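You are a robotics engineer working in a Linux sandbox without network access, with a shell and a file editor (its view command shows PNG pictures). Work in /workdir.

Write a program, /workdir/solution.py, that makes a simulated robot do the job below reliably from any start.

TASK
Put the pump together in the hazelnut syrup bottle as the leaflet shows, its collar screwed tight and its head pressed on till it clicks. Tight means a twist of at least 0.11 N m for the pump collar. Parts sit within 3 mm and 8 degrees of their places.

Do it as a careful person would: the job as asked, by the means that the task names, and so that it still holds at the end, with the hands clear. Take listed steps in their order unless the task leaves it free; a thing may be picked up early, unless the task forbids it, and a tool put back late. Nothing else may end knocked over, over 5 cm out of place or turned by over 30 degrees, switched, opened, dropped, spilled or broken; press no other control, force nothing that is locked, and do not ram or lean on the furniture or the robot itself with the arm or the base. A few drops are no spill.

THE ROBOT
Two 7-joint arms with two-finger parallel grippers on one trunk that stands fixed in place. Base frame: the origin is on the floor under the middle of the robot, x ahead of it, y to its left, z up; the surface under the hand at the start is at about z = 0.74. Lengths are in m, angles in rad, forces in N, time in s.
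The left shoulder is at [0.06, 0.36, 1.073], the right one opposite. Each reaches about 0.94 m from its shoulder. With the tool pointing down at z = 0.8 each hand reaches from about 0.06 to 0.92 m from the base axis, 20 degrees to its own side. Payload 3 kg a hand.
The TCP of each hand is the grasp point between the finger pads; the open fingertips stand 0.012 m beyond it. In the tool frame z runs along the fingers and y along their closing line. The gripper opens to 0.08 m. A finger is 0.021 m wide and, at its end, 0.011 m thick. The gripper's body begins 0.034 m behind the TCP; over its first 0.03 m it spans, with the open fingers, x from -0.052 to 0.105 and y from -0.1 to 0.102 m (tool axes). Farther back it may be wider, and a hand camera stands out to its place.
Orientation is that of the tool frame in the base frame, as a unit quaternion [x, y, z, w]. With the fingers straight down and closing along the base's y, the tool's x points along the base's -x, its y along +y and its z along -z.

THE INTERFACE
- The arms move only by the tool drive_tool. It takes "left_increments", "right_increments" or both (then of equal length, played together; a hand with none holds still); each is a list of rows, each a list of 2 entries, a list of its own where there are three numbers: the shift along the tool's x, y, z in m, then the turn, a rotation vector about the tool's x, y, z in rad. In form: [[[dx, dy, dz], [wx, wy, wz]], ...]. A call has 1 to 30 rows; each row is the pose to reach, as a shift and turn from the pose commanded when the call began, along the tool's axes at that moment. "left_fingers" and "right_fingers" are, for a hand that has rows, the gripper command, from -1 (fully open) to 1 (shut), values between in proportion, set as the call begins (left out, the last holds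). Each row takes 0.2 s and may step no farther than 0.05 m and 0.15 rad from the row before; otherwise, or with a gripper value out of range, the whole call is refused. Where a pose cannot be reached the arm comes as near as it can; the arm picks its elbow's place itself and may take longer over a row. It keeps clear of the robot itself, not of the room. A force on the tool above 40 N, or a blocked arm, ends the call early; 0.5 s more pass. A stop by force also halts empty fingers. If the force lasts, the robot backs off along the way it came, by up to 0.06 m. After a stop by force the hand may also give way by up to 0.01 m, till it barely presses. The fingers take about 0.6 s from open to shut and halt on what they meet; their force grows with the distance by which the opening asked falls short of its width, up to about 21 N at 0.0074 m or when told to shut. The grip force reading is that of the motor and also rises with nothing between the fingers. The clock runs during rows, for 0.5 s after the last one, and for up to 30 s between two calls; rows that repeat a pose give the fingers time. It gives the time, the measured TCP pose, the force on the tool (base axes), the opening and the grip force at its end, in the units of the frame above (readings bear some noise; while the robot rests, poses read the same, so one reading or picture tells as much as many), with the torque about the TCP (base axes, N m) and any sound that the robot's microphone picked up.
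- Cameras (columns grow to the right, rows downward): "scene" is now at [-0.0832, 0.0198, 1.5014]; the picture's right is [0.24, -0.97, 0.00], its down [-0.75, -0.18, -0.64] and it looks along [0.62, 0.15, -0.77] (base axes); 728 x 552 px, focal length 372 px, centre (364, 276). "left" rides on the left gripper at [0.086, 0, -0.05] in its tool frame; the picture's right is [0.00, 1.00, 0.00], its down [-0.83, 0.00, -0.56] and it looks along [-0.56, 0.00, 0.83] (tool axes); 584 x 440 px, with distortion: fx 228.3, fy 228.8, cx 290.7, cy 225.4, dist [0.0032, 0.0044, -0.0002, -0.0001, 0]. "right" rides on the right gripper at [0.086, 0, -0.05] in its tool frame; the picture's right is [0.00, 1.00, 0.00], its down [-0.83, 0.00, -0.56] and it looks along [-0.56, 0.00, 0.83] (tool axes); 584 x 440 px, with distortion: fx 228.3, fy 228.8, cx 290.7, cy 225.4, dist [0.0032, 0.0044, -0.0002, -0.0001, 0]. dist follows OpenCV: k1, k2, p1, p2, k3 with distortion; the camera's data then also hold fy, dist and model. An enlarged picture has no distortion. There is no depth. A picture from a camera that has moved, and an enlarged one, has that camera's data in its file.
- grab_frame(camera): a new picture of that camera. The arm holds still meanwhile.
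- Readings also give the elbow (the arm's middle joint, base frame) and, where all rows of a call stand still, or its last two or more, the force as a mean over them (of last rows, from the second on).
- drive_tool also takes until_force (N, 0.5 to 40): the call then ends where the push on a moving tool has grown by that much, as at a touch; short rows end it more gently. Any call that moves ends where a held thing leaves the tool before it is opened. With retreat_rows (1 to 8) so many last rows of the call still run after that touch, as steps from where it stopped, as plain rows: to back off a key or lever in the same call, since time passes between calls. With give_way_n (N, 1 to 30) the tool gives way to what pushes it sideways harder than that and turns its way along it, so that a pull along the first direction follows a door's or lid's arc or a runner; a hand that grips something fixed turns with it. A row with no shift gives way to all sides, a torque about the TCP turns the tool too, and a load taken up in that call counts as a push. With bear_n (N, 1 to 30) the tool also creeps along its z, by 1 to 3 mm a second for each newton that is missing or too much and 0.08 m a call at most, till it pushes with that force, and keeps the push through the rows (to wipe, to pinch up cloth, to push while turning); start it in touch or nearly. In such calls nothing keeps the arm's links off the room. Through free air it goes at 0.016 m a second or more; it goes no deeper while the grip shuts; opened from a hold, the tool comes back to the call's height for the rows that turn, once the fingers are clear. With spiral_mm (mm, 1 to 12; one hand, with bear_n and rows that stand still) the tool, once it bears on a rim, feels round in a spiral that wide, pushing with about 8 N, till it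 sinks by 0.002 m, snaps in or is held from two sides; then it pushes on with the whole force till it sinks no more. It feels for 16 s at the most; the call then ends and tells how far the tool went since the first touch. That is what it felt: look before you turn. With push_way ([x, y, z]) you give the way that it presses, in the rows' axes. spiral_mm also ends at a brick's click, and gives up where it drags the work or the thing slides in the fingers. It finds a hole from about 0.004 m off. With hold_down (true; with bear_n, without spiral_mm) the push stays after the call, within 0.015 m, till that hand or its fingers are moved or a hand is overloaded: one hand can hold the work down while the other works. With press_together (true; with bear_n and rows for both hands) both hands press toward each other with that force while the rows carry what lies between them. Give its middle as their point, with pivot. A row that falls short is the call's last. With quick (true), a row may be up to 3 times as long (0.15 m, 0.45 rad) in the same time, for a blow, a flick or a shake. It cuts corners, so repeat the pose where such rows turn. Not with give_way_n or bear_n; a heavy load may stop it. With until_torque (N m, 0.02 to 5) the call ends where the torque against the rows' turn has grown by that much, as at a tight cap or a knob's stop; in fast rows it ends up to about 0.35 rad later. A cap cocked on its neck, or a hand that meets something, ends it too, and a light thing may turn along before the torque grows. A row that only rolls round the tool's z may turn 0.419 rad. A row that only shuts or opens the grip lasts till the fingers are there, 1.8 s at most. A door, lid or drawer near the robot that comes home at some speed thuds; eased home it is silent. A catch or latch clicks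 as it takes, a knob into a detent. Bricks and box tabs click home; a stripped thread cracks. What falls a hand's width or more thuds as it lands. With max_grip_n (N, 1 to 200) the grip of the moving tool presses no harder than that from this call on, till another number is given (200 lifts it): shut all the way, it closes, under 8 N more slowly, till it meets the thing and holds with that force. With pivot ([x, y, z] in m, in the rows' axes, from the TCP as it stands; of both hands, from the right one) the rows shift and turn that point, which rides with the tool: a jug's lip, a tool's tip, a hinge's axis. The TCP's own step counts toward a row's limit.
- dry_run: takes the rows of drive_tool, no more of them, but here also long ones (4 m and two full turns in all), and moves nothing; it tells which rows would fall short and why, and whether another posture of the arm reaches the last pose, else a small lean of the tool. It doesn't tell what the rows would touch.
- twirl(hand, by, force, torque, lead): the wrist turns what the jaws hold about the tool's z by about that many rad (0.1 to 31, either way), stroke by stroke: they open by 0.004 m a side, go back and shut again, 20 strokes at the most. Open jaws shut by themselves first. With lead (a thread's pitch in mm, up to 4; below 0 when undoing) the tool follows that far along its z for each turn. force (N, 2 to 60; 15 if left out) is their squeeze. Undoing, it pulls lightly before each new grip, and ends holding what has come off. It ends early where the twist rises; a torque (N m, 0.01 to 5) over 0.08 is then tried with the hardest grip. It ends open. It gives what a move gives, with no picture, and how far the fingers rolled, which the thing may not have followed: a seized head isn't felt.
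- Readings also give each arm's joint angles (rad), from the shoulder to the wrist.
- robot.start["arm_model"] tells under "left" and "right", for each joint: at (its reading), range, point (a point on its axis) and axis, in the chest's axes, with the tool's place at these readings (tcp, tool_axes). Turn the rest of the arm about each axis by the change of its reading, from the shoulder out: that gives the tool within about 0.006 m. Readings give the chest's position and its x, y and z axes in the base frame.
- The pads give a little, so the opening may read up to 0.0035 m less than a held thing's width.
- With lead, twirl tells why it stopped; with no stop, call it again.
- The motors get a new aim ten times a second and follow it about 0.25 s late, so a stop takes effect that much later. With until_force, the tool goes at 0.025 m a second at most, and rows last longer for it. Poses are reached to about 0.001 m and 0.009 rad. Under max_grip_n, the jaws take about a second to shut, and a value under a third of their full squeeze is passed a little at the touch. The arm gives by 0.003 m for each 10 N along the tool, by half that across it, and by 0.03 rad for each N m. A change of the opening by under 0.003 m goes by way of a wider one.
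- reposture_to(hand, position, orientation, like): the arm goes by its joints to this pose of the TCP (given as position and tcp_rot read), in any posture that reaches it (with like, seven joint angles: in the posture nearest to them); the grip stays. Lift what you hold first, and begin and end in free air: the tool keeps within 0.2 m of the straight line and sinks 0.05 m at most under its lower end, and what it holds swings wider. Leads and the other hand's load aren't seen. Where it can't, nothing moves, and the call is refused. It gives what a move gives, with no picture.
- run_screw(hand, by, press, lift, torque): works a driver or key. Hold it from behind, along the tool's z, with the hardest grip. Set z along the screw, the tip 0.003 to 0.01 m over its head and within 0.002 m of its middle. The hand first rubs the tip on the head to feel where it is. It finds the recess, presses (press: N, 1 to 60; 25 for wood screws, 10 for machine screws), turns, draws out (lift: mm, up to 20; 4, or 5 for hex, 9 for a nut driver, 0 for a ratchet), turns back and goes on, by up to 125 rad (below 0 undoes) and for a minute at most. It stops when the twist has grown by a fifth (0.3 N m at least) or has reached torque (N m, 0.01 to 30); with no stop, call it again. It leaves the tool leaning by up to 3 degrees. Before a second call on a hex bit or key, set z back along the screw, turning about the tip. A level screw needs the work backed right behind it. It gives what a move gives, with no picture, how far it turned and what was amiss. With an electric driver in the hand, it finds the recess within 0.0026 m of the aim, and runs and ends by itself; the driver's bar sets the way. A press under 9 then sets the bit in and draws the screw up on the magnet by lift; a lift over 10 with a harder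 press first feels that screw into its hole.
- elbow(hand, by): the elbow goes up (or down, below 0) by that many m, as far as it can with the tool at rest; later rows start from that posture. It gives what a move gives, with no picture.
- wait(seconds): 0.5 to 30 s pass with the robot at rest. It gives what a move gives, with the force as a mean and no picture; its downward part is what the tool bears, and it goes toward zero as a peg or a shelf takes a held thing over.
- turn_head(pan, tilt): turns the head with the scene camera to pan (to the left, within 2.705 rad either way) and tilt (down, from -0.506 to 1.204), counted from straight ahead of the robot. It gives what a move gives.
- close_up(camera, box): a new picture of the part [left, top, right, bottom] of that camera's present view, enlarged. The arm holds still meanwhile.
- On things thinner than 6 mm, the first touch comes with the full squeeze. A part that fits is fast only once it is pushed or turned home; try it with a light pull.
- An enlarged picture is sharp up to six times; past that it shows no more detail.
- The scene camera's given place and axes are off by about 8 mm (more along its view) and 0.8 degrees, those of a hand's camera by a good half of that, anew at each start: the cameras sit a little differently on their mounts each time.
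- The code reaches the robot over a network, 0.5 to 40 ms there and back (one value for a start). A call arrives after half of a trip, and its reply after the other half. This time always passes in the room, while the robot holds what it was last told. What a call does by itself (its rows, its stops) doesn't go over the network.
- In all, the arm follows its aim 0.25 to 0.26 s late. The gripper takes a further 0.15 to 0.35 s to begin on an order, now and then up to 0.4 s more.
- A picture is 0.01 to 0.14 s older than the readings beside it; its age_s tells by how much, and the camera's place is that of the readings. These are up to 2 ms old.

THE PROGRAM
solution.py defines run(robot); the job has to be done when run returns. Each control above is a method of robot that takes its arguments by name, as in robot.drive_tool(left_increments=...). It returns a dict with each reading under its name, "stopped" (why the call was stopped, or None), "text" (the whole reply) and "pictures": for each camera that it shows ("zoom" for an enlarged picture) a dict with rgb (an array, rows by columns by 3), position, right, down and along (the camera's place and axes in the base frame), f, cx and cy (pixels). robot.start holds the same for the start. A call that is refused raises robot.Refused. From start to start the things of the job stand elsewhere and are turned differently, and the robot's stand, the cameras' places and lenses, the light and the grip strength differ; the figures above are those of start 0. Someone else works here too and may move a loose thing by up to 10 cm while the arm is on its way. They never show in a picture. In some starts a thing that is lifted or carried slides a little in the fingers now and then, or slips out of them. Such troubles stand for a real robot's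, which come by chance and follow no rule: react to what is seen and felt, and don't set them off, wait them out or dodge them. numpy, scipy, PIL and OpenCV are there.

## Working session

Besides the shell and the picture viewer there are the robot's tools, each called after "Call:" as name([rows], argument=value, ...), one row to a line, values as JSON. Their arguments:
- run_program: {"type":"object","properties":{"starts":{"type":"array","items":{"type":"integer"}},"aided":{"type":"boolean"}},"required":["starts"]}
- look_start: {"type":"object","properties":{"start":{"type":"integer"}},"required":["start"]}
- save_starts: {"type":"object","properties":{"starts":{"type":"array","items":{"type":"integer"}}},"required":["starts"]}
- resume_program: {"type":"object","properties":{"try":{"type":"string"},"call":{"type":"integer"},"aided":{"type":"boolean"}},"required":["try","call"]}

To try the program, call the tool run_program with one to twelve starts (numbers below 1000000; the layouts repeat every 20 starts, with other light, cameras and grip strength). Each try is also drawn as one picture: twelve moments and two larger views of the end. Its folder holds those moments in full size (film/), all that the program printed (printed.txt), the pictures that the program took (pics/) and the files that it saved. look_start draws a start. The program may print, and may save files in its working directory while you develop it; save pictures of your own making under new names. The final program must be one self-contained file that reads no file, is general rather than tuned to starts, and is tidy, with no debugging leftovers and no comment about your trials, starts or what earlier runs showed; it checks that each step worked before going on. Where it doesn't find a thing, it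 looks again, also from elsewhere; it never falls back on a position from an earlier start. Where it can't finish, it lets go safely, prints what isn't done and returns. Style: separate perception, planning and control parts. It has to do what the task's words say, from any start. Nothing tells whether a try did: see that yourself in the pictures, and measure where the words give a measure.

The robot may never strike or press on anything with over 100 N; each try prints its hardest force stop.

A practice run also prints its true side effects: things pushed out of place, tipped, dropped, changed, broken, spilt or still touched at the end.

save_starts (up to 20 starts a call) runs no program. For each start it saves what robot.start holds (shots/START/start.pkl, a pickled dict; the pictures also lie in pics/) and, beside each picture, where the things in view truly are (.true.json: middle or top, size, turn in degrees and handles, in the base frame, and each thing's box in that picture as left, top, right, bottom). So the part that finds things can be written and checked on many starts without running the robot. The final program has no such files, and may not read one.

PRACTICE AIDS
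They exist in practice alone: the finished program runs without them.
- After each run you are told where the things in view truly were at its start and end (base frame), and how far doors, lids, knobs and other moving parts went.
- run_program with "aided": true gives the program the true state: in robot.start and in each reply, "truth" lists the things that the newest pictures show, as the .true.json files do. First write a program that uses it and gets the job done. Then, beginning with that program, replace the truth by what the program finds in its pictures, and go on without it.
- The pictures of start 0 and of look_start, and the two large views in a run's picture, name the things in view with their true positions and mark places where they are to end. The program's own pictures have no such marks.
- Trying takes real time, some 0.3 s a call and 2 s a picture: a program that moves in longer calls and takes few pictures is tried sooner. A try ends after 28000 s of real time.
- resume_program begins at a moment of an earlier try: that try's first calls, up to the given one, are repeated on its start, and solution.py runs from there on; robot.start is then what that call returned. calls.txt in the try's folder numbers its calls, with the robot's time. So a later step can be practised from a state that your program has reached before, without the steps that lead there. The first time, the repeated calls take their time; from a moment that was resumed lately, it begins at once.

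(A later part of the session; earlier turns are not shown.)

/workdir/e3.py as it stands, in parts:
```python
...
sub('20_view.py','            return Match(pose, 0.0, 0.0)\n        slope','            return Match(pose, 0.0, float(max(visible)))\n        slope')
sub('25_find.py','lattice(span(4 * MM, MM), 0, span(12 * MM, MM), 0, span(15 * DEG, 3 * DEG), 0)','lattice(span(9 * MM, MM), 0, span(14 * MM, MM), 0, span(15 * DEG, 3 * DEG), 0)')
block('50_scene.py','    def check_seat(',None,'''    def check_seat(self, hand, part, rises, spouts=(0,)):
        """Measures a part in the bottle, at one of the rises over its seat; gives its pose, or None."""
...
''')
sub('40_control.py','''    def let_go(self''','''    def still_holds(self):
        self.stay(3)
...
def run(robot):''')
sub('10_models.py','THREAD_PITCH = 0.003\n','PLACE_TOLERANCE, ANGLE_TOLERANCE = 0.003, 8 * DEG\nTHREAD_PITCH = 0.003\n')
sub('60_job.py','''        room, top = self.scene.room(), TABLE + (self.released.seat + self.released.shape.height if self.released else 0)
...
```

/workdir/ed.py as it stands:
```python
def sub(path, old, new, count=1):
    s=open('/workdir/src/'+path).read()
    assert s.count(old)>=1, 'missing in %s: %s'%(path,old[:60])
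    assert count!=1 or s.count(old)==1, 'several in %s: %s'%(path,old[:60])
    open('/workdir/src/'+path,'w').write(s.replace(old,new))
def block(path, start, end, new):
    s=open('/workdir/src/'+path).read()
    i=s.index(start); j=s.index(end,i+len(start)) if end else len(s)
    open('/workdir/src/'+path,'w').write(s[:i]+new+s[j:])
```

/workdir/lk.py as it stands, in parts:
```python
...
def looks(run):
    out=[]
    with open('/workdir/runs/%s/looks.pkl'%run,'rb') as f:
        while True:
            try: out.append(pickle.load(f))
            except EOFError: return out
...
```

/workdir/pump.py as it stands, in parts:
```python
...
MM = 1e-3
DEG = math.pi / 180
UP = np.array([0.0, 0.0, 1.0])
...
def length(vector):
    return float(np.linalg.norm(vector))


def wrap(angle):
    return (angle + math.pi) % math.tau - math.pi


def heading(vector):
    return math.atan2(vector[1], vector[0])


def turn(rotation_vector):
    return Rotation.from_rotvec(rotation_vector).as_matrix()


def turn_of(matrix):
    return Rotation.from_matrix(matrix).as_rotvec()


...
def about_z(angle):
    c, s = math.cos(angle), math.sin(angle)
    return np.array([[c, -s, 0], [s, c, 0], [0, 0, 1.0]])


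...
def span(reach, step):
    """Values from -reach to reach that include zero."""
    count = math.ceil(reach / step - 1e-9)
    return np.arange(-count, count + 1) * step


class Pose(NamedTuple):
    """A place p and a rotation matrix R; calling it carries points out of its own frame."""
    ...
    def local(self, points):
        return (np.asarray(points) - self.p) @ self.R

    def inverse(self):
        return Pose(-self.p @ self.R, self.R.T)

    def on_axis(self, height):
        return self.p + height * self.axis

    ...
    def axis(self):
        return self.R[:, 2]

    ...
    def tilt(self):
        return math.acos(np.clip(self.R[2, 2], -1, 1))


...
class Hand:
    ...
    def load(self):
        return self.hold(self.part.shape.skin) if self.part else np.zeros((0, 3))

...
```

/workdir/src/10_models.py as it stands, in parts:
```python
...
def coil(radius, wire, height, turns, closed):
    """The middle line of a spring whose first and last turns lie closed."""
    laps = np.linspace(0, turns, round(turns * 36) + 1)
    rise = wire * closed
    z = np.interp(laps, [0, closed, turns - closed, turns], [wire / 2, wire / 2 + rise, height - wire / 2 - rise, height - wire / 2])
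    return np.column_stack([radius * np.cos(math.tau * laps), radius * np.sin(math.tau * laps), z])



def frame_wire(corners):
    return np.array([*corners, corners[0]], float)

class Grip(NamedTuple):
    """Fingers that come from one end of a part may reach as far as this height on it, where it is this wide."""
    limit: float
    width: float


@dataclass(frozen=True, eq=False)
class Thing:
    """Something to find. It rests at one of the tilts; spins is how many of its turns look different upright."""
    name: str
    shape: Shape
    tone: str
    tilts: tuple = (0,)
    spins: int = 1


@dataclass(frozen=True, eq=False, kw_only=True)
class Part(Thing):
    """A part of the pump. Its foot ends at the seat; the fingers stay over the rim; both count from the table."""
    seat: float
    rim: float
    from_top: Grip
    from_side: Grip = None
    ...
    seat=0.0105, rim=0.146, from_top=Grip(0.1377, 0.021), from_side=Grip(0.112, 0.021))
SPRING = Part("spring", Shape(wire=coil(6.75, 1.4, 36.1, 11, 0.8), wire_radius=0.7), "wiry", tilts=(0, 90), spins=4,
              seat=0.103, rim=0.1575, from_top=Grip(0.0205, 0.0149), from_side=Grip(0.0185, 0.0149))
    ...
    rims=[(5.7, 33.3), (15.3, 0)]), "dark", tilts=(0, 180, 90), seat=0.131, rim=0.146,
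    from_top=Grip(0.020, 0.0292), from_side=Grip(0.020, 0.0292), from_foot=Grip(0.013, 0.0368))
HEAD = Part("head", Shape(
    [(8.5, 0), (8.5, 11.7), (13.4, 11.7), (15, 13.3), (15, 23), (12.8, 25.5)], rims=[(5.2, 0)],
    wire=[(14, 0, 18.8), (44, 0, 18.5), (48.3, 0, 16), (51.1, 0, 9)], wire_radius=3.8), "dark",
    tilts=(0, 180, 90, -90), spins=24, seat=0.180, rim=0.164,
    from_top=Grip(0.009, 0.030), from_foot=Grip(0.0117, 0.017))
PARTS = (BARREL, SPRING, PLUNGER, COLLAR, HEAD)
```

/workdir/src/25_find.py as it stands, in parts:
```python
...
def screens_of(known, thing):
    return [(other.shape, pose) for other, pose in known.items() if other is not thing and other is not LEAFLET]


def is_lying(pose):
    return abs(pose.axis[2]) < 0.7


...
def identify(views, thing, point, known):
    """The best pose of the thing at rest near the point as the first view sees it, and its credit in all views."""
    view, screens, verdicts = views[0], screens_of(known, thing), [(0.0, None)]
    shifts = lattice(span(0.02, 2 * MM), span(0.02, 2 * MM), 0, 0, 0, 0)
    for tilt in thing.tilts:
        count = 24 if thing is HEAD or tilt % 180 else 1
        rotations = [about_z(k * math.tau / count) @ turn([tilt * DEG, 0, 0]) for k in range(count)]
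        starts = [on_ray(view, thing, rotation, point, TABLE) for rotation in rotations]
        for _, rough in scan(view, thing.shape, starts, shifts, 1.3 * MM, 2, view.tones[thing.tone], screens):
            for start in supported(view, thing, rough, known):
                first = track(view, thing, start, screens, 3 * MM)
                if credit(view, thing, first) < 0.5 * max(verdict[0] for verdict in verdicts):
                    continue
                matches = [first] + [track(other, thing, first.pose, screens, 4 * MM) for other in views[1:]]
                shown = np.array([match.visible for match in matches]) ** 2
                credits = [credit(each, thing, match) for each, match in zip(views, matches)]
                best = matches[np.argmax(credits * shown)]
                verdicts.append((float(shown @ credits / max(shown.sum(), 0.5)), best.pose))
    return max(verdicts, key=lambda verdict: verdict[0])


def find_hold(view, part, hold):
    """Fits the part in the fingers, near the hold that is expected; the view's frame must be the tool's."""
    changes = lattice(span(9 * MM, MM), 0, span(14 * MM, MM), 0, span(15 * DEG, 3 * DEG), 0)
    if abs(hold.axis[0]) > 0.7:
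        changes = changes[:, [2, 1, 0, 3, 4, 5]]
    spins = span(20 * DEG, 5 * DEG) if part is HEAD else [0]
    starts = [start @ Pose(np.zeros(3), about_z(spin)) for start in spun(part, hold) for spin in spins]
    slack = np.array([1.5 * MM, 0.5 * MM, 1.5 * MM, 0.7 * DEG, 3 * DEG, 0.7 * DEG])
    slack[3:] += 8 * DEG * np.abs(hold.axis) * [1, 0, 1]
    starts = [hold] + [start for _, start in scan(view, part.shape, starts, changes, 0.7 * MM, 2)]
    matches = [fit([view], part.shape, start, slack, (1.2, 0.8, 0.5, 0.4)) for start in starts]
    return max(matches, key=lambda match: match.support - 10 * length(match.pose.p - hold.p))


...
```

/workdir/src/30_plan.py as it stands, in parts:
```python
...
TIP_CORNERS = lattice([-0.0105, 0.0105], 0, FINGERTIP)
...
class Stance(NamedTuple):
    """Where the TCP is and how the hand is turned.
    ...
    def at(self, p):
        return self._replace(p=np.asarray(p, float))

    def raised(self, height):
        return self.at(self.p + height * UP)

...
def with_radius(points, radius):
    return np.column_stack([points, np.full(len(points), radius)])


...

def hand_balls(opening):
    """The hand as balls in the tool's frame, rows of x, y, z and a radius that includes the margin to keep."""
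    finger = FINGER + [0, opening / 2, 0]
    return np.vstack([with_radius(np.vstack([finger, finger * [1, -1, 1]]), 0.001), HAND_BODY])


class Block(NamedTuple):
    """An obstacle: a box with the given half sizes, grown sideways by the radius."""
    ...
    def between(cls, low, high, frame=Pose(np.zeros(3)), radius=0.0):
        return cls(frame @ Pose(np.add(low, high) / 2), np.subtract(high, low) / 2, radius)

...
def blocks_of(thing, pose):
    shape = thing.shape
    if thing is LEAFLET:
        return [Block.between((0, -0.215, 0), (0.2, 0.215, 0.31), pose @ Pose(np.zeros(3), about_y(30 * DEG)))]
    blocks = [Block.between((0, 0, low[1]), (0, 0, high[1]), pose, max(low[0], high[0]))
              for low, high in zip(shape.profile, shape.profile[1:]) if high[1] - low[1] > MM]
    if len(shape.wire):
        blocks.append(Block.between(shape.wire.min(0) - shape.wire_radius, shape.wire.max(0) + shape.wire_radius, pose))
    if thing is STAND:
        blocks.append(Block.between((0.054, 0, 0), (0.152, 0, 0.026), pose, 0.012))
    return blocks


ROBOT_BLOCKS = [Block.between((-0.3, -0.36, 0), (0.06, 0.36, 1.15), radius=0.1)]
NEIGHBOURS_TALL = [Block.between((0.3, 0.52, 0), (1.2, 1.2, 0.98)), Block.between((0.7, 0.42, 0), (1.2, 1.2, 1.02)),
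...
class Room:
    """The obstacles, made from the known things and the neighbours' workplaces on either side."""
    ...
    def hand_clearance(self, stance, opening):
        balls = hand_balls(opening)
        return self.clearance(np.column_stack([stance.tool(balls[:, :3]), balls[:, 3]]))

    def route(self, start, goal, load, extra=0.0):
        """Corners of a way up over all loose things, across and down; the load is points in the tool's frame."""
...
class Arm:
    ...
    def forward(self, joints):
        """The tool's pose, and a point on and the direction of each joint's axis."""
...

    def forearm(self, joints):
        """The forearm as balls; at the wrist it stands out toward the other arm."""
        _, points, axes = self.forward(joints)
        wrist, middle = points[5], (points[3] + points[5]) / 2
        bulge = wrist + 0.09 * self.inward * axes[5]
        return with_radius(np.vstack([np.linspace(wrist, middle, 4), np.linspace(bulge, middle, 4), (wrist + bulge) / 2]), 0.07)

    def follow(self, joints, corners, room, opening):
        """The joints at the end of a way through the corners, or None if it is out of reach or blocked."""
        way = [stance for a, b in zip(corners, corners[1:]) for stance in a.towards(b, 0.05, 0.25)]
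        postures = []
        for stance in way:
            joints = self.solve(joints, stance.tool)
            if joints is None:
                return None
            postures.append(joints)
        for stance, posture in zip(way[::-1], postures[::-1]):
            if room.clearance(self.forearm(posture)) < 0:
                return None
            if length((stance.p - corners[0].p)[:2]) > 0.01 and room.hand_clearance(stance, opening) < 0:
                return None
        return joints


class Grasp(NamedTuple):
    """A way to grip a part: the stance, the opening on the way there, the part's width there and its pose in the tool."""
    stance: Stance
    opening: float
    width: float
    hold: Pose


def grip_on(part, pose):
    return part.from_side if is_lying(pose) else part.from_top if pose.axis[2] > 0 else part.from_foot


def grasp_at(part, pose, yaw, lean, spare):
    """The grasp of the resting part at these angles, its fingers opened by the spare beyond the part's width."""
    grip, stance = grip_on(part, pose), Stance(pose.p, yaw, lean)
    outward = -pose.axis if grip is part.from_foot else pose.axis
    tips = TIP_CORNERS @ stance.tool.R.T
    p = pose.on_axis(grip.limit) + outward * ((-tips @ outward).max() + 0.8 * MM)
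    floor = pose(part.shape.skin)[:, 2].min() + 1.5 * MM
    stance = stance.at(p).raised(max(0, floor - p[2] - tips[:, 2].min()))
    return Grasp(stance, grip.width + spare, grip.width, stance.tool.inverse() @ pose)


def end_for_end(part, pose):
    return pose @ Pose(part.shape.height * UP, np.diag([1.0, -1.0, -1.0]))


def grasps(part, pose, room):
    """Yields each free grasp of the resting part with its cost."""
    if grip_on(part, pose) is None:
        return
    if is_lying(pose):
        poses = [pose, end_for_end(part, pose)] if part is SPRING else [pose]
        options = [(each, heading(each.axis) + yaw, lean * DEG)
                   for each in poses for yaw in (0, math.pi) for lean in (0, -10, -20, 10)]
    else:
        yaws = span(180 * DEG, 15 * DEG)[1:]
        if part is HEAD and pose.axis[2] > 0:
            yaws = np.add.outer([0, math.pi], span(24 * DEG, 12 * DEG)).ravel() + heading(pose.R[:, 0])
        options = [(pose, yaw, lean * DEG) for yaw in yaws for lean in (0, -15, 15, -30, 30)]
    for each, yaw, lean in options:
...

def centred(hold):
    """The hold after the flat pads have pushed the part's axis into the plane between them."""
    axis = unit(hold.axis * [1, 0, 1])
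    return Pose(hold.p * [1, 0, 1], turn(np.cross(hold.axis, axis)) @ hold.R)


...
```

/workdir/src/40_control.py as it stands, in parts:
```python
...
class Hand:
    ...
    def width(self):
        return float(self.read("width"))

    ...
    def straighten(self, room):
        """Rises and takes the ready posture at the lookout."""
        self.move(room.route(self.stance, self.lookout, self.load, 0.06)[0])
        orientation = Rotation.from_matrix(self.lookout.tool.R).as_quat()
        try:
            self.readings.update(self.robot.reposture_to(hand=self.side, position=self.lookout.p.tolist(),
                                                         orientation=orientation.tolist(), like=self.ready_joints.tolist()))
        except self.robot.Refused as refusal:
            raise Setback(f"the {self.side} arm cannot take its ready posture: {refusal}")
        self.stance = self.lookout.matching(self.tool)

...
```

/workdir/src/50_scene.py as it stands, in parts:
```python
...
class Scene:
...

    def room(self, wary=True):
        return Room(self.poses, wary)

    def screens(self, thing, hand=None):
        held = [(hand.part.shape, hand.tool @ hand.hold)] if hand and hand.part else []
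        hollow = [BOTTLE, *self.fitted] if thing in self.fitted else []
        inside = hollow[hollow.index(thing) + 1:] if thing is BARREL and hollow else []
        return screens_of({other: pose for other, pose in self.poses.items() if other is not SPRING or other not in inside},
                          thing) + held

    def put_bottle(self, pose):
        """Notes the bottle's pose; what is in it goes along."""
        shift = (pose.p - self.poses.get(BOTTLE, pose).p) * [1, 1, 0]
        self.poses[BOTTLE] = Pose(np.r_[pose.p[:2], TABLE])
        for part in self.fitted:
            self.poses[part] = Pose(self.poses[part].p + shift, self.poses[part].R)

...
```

```bash
cd /workdir && grep -n -E "press|lined|adjust|label|track head|hold head" runs/023_start52/printed.txt | tail -32 | cut -c1-190; echo; grep -n -E "press|lined|adjust|label|track head|hold head" runs/023_start58/printed.txt | tail -26 | cut -c1-190; grep -h "track bottle" runs/023_start52/printed.txt | tail -16 | sed 's/.*\(\[[0-9]*\]\) track.*yaw/\1 yaw/' | cut -c1-80 | head -0; grep "track bottle" runs/023_start52/printed.txt | tail -16 | awk '{print $1}' | tr '\n' ' '; grep "track bottle" runs/023_start52/printed.txt | tail -16 | grep -o "yaw [-0-9.]*" | tr '\n' ' '
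```

```text
108:Could not press on the head yet: there is no way to the bottle with the head
115:    [315] hold head su 0.87 vi 0.88 moved [ 0.64 -0.06 -0.3 ] pitch 0.9 w 28.8 err [0.7 1.1 0.4] tilt 0.8/0 true [0.489, -0.226, 0.975] dyaw 3.8
119:   press 0.005 0.0069159609357308804 [-0.2  0.   5.6]
120:   press 0.0035 0.005016532137641194 [-1.3 -0.8  8.5]
122:   press 0.002 0.002016603923840954 [-0.1 -0.5  8.8]
125:    [336] track head su 0.89 vi 1.00 moved [0.69 1.08 1.57] err [ 1.3 -0.4  0.4] tilt 0.8/1 true [0.488, -0.226, 0.933] dyaw 0.1
126:    [336] track head su 0.88 vi 1.00 moved [0.69 2.08 2.57] err [ 1.3 -0.4  0.4] tilt 0.8/1 true [0.488, -0.226, 0.933] dyaw 0.1
127:    [336] track head su 0.60 vi 1.00 moved [0.71 2.17 2.55] err [-17.7  18.7   0.5] tilt 0.7/1 true [0.488, -0.226, 0.933] dyaw 87.4
128:Done: press on the head
130:  [336 t=442 real=972] find_label []
132:   label -96.5
134:   label -95.49999999999996
138:    [346] track head su 0.84 vi 1.00 moved [1.33 0.3  1.57] err [1.8 0.3 0.1] tilt 1.2/1 true [0.488, -0.226, 0.933] dyaw -1.6
139:    [346] track head su 0.68 vi 1.00 moved [ 1.47 -0.24  1.58] err [ 7.6 -0.6  0.4] tilt 2.5/1 true [0.488, -0.226, 0.933] dyaw -19.1
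140:    [346] track head su 0.84 vi 1.00 moved [1.33 0.3  1.57] err [1.8 0.3 0.1] tilt 1.2/1 true [0.488, -0.226, 0.933] dyaw -1.6
141:   lined 0.7357889776803512 5.617020181124146 1.19172788768901
142:  [346 t=457 real=1000] adjust_head ['right', '', '', '']
143:  [354 t=472 real=1015] find_label []
145:   label -96.5
147:   label -95.49999999999996
151:    [366] track head su 0.81 vi 1.00 moved [1.78 0.37 2.8 ] err [ 1.  -0.1  0.6] tilt 3.3/3 true [0.489, -0.229, 0.932] dyaw 0.2
152:    [366] track head su 0.61 vi 1.00 moved [1.75 0.36 1.79] err [ 5.1 -0.3  0.5] tilt 3.1/3 true [0.489, -0.229, 0.932] dyaw -11.9
153:    [366] track head su 0.81 vi 1.00 moved [1.78 0.37 0.8 ] err [ 1.  -0.1  0.6] tilt 3.3/3 true [0.489, -0.229, 0.932] dyaw 0.2
154:   lined 2.872855888803729 -1.1921236597414397 3.2525912461725563
155:  [366 t=484 real=1039] adjust_head ['right', '', '', '']
156:  [374 t=499 real=1055] find_label []
158:   label -96.5
160:   label -95.49999999999996
164:    [386] track head su 0.86 vi 1.00 moved [1.07 0.42 1.3 ] err [ 1.7 -0.2 -1. ] tilt 3.8/4 true [0.488, -0.228, 0.933] dyaw -1.9
165:    [386] track head su 0.72 vi 1.00 moved [1.4  0.08 0.52] err [ 2.3 -0.1 -0.5] tilt 3.7/4 true [0.488, -0.228, 0.933] dyaw -4.4
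166:    [386] track head su 0.63 vi 1.00 moved [ 1.47 -0.02  0.58] err [  6.3 -38.4   0.5] tilt 3.6/4 true [0.488, -0.228, 0.933] dyaw -168.2
167:   lined 2.6755603279438427 0.8919702878349306 3.8397800212007795

107:Done: find the label
111:    [302] track head su 0.56 vi 1.00 moved [-0.71 -0.86 -0.03] err [-1.3 -1.2 -0.7] tilt 0.5/0 true [0.403, 0.038, 0.753] dyaw -0.9
112:    [305] track head su 0.76 vi 1.00 moved [1.7  0.79 0.08] err [ 0.3 -0.5 -0.5] tilt 0.1/0 true [0.403, 0.038, 0.753] dyaw -0.5
114:    [319] hold head su 0.93 vi 0.63 moved [ 0.21 -0.   -0.48] pitch 0.4 w 28.8 err [-1.3  2.6  0.6] tilt 0.4/0 true [0.591, -0.253, 0.976] dyaw 10.1
118:   press 0.005 0.00709418924048244 [-0.3 -0.8  4.8]
119:   press 0.0035 0.005295604718878355 [-0.4 -1.1  8.9]
121:   press 0.002 0.0013956047188784515 [-0.8  0.3  8.1]
124:    [340] track head su 0.88 vi 1.00 moved [ 1.05 -2.47  3.5 ] err [0.4 0.1 0.2] tilt 0.8/0 true [0.593, -0.249, 0.933] dyaw -0.7
125:    [340] track head su 0.71 vi 1.00 moved [ 1.17 -2.57  3.47] err [  2.1 -10.8  -0.2] tilt 1.2/0 true [0.593, -0.249, 0.933] dyaw -33.4
126:    [340] track head su 0.70 vi 1.00 moved [ 1.16 -2.61  3.51] err [ 2.2 -7.5 -0.2] tilt 1.2/0 true [0.593, -0.249, 0.933] dyaw -23.7
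127:Done: press on the head
129:  [340 t=458 real=1043] find_label []
131:   label 146.5
133:   label 147.49999999999997
137:    [351] track head su 0.87 vi 1.00 moved [-0.77 -1.56  1.85] err [ 0.9  0.  -0.6] tilt 2.2/0 true [0.593, -0.249, 0.933] dyaw -1.1
138:    [351] track head su 0.69 vi 1.00 moved [-1.85 -2.63  2.97] err [ 5.4 -1.4 -0.6] tilt 2.2/0 true [0.593, -0.249, 0.933] dyaw -15.4
139:    [351] track head su 0.62 vi 1.00 moved [-1.82 -1.71  2.15] err [14.3 -9.8 -0.6] tilt 1.6/0 true [0.593, -0.249, 0.933] dyaw -52.5
140:   lined 0.2800321939716118 10.144904356093306 2.1865218475205803
141:  [351 t=475 real=1070] adjust_head ['right', '', '', '']
142:  [359 t=490 real=1085] find_label []
144:   label 146.5
146:   label 147.49999999999997
150:    [372] track head su 0.91 vi 1.00 moved [-2.61 -0.98  2.84] err [0.3 0.1 0. ] tilt 2.4/1 true [0.591, -0.252, 0.933] dyaw 0.6
151:    [372] track head su 0.69 vi 1.00 moved [-2.6  -0.99  2.82] err [ 2.8  1.8 -0.1] tilt 2.5/1 true [0.591, -0.252, 0.933] dyaw -8.3
152:    [372] track head su 0.92 vi 1.00 moved [-2.55 -0.92  2.75] err [ 0.4  0.1 -0. ] tilt 2.4/1 true [0.591, -0.252, 0.933] dyaw 0.7
153:   lined 0.6598790628654936 -1.7184793648194545 2.416025143104159
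[284] [312] [316] [335] [339] [341] [343] [345] [359] [361] [363] [365] [379] [381] [383] [385] yaw -5.0 yaw -5.0 yaw -5.0 yaw -5.0 yaw -5.0 yaw -5.0 yaw -5.0 yaw -5.0 yaw -5.0 yaw -5.0 yaw -5.0 yaw -5.0 yaw -5.0 yaw -5.0 yaw -5.0 yaw -5.0 
```

```bash
cd /workdir && grep -n -E "head" runs/023_start59/printed.txt | cut -c1-200 | sed -n 1,16p; ls runs/023_start59/*head.jpg | head; cat mont.py; python3 - <<'E'
import pickle
f=open('/workdir/runs/023_start59/looks.pkl','rb'); last=None
while True:
    try: x=pickle.load(f)
    except EOFError: break
    if 'pump head' in x[4]: last=x[4]['pump head']
print(last)
E
```

```text
5:    [32] identify head near [605. 225.] credit 0.27 err [ 3.1  1.9 -0.2] tilt 179.7/0 true [0.583, 0.232, 0.753] dyaw 2.2
6:    [34] identify head near [550. -50.] credit 0.27 err [ -32.3 -301.9   -0.3] tilt 0.6/0 true [0.583, 0.232, 0.753] dyaw 78.2
7:    [36] identify head near [545. -55.] credit 0.28 err [ -33.8 -270.1   -0.5] tilt 0.8/0 true [0.583, 0.232, 0.753] dyaw -86.4
8:    [38] identify head near [605. 230.] credit 0.77 err [-0.2  0.  -0.4] tilt 0.2/0 true [0.583, 0.232, 0.753] dyaw -1.4
113:  [292 t=404 real=926] choose_grasp ['head']
115:    [298] track head su 0.93 vi 1.00 moved [-0.77 -0.36 -0.19] err [-1.1 -0.6 -0.7] tilt 0.3/0 true [0.583, 0.232, 0.753] dyaw -0.4
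116:    [301] track head su 0.00 vi 1.00 moved [2.01 3.21 0.  ] err [-15.  -64.5   1.3] tilt 0.3/90 true [0.594, 0.297, 0.751] dyaw -129.4
117:Could not press on the head yet: the head is not where it was
122:    [314] track head su 0.00 vi 1.00 moved [1.99 2.49 0.  ] err [ -9.8 -61.2   1.3] tilt 0.3/90 true [0.594, 0.297, 0.751] dyaw -144.4
123:    [315] track head su 0.00 vi 1.00 moved [-1.51  3.99  0.  ] err [-13.3 -59.7   1.3] tilt 0.3/90 true [0.594, 0.297, 0.751] dyaw -144.4
124:    [317] identify head near [605. 305.] credit 0.52 err [-2.9 -0.1  3.8] tilt 90.0/90 true [0.594, 0.297, 0.751] dyaw -93.7
126:  [317 t=437 real=986] choose_grasp ['head']
127:Could not press on the head yet: no hand can grip the head where it is
132:    [326] track head su 0.61 vi 1.00 moved [ 0.02  0.09 -0.  ] err [-3.   0.   3.7] tilt 90.1/90 true [0.594, 0.297, 0.751] dyaw -94.1
134:  [326 t=449 real=1004] choose_grasp ['head']
135:Could not press on the head yet: no hand can grip the head where it is
runs/023_start59/dbg_0298_head.jpg
runs/023_start59/dbg_0301_head.jpg
runs/023_start59/dbg_0314_head.jpg
runs/023_start59/dbg_0315_head.jpg
runs/023_start59/dbg_0326_head.jpg
runs/023_start59/dbg_0335_head.jpg
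runs/023_start59/dbg_0344_head.jpg
runs/023_start59/dbg_0353_head.jpg
runs/023_start59/dbg_0362_head.jpg
from PIL import Image
import numpy as np
def mont(ims,path,cols=3,size=(584,440),rot=False):
    rows=(len(ims)+cols-1)//cols
    W=Image.new('RGB',(size[0]*cols,size[1]*rows))
    for i,im in enumerate(ims):
        if isinstance(im,dict): im=im['rgb']
        if isinstance(im,str): im=Image.open(im)
        elif isinstance(im,np.ndarray): im=Image.fromarray(im)
        im=im.convert('RGB').resize(size)
        if rot: im=im.rotate(180)
        W.paste(im,((i%cols)*size[0],(i//cols)*size[1]))
    W.save(path)
{'name': 'pump head', 'centre': [0.594, 0.297, 0.751], 'size': [0.03, 0.069, 0.026], 'yaw': 53.0, 'tilt': 90, 'foot_top_z': [0.729, 0.773], 'n': 362}
```

View /workdir/runs/023_start59/dbg_0326_head.jpg

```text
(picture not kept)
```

```bash
cd /workdir && grep -n "spins" src/*.py | grep -v "^src/25" ; python3 - <<'E'
from ed import *
# models
block('10_models.py','class Grip(NamedTuple)','@dataclass(frozen=True, eq=False, kw_only','''class Grip(NamedTuple):
    """The fingers stay above (way 1) or below (way -1) this height on a part, and find it this wide there."""
    limit: float
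    width: float
    way: int = 1


@dataclass(frozen=True, eq=False)
class Thing:
    """Something to find. It rests at one of the tilts, and on its side its x axis sinks by the dip; both in degrees."""
    name: str
    shape: Shape
    tone: str
    tilts: tuple = (0,)
    dip: float = 0.0

    def rest(self, tilt):
        """The rotation of the thing at rest at that tilt."""
        return turn([tilt * DEG, 0, 0]) @ about_z(-self.dip * DEG * math.sin(tilt * DEG))


''')
sub('10_models.py','''"wiry", tilts=(0, 90), spins=4,''','''"wiry", tilts=(0, 90),''')
sub('10_models.py','''tilts=(0, 180, 90, -90), spins=24, seat=0.180, rim=0.164,
    from_top=Grip(0.009, 0.030), from_foot=Grip(0.0117, 0.017))''','''tilts=(0, 180, 90, -90), dip=12.7, seat=0.180, rim=0.164,
    from_top=Grip(0.009, 0.030), from_side=Grip(0.0117, 0.017, -1), from_foot=Grip(0.0117, 0.017, -1))''')
sub('10_models.py','from_foot=Grip(0.013, 0.0368))','from_foot=Grip(0.013, 0.0368, -1))')
sub('10_models.py','''np.sin(math.tau * laps), z])



def''','''np.sin(math.tau * laps), z])


def''')
sub('25_find.py','about_z(k * math.tau / count) @ turn([tilt * DEG, 0, 0]) for','about_z(k * math.tau / count) @ thing.rest(tilt) for')
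sub('25_find.py','''    return max(matches, key=lambda match: match.support - 10 * length(match.pose.p - hold.p))
''','''
    def merit(match):
        spin = abs(turn_of(hold.R.T @ match.pose.R)[2]) * (part is HEAD)
        return match.support - 10 * length(match.pose.p - hold.p) - 0.7 * spin

    return max(matches, key=merit)
''')
# planner
sub('30_plan.py','''    if len(shape.wire):
        blocks.append(Block.between(shape.wire.min(0) - shape.wire_radius, shape.wire.max(0) + shape.wire_radius, pose))
''','''    if len(shape.wire):
        blocks += [Block.between(piece.min(0) - shape.wire_radius, piece.max(0) + shape.wire_radius, pose)
                   for piece in np.array_split(shape.wire, 3 if thing is HEAD else 1)]
''')
sub('30_plan.py','''ROBOT_BLOCKS = [Block.between((-0.3, -0.36, 0), (0.06, 0.36, 1.15), radius=0.1)]''',
'''ROBOT_BLOCKS = [Block.between((-0.3, -0.36, 0), (0.02, 0.36, 1.5)),
                *(Block.between((0.06, y, 0), (0.06, y, 1.15), radius=0.1) for y in (-0.36, 0.36))]''')
block('30_plan.py','    def forearm(self','    def follow(self','''    def forearm(self, joints):
        """The forearm as balls of x, y, z and a radius."""
        tool, points, axes = self.forward(joints)
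        inward, back = self.inward * axes[5], -self.inward * axes[4]
        neck = (points[5] + tool.on_axis(tool.local(points[5])[2])) / 2
        return np.vstack([with_radius(points[5] + FOREARM[:, :2] @ [inward, back], FOREARM[:, 2]), [*neck, 0.055]])

''')
sub('30_plan.py','''def hand_balls(opening):''','''# Balls by their distance from the wrist toward the other arm and toward the elbow, and their radius.
FOREARM = MM * np.array([(0, 0, 58), (30, 0, 58), (60, 0, 58), (92, 0, 58), (75, 60, 52), (60, 120, 52), (40, 180, 60),
                         (0, 250, 65)])


def hand_balls(opening):''')
block('30_plan.py','class Grasp(NamedTuple)','def centred(hold)','''class Grasp(NamedTuple):
    """A way to grip a part: the stance, the opening on the way there, the part's width there and its pose in the tool.

    The margin is how far the fingers stay short of the grip's limit.
    """
    stance: Stance
    opening: float
    width: float
    hold: Pose
    margin: float = 0.0


def grip_on(part, pose):
    return part.from_side if is_lying(pose) else part.from_top if pose.axis[2] > 0 else part.from_foot


def grasp_at(part, pose, yaw, lean, spare=0.016, margin=0.8 * MM):
    """The grasp of the resting part at these angles, its fingers opened by the spare beyond the part's width."""
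    grip, stance = grip_on(part, pose), Stance(pose.p, yaw, lean)
    outward, tips = grip.way * pose.axis, TIP_CORNERS @ stance.tool.R.T
    p = pose.on_axis(grip.limit) + outward * ((-tips @ outward).max() + margin)
    floor = pose(part.shape.skin)[:, 2].min() + 1.5 * MM
    stance = stance.at(p).raised(max(0, floor - p[2] - tips[:, 2].min()))
    return Grasp(stance, grip.width + spare, grip.width, stance.tool.inverse() @ pose, margin)


def end_for_end(part, pose):
    return pose @ Pose(part.shape.height * UP, np.diag([1.0, -1.0, -1.0]))


def grasps(part, pose, room, thorough):
    """Yields each free grasp of the resting part with its cost; a thorough search tries more and steeper ones."""
    if grip_on(part, pose) is None:
        return
    leans = span(40 * DEG, 10 * DEG) if thorough else span(30 * DEG, 15 * DEG)
    step = (7.5 if thorough else 15) * DEG
    poses = [pose, end_for_end(part, pose)] if part is SPRING and is_lying(pose) else [pose]
    if is_lying(pose):
        yaws, leans = heading(pose.axis) + np.array([0, math.pi]), leans * 2 / 3
    elif part is HEAD and pose.axis[2] > 0:
        yaws = heading(pose.R[:, 0]) + np.add.outer([0, math.pi], span(30 * DEG, step)).ravel()
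    else:
        yaws = span(math.pi, step)[1:]
    for each, yaw, lean in itertools.product(poses, yaws, leans):
        for margin, spare in itertools.product((0.8 * MM, 5 * MM)[:1 + thorough], (0.016, 0.009)):
            grasp = grasp_at(part, each, wrap(yaw), lean, spare, margin)
            gap = room.hand_clearance(grasp.stance, grasp.opening)
            if gap > 0:
                yield 4 * abs(lean) + 150 * max(0, 0.009 - gap) + 60 * (0.016 - spare) + 100 * margin, grasp
            if gap > 0.003 or gap < -0.008:
                break


def regrasp(part, pose, grasp):
    """The same kind of grasp for the part's newly measured pose."""
    before = grasp.stance.tool @ grasp.hold
    if before.axis @ pose.axis < 0:
        pose = end_for_end(part, pose)
    column = 2 if is_lying(pose) else 0
    turned = wrap(heading(pose.R[:, column]) - heading(before.R[:, column])) if column or part is HEAD else 0
    return grasp_at(part, pose, grasp.stance.yaw + turned, grasp.stance.lean, grasp.opening - grasp.width, grasp.margin)


''')
sub('50_scene.py','''    def room(self, wary=True):
        return Room(self.poses, wary)
''','''    def room(self, wary=True, without=None):
        return Room({thing: pose for thing, pose in self.poses.items() if thing is not without}, wary)
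''')
block('50_scene.py','    def screens(self','    def put_bottle','''    def screens(self, thing, hand=None):
        """What may hide the thing: the other things, and the part in that hand."""
        known = {other: pose for other, pose in self.poses.items() if other is not SPRING or other not in self.fitted}
        return screens_of(known, thing) + ([(hand.part.shape, hand.tool @ hand.hold)] if hand and hand.part else [])

''')
sub('40_control.py','room.route(self.stance, self.lookout, self.load, 0.06)[0]','room.route(self.stance, self.lookout, self.load, 0.13)[0]')
E
grep -n "can_deliver\|choose_grasp" src/*.py
```

```text
src/10_models.py:132:    """Something to find. It rests at one of the tilts; spins is how many of its turns look different upright."""
src/10_models.py:137:    spins: int = 1
src/10_models.py:168:SPRING = Part("spring", Shape(wire=coil(6.75, 1.4, 36.1, 11, 0.8), wire_radius=0.7), "wiry", tilts=(0, 90), spins=4,
src/10_models.py:180:    tilts=(0, 180, 90, -90), spins=24, seat=0.180, rim=0.164,
src/60_job.py:113:        if not self.can_deliver(hand, part, hand.hold):
src/60_job.py:120:    def can_deliver(self, hand, part, hold):
src/60_job.py:125:    def choose_grasp(self, part):
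src/60_job.py:146:                                      else self.can_deliver(hand, part, grasp.hold))
src/60_job.py:159:        hand, grasp, room = self.choose_grasp(part)
```

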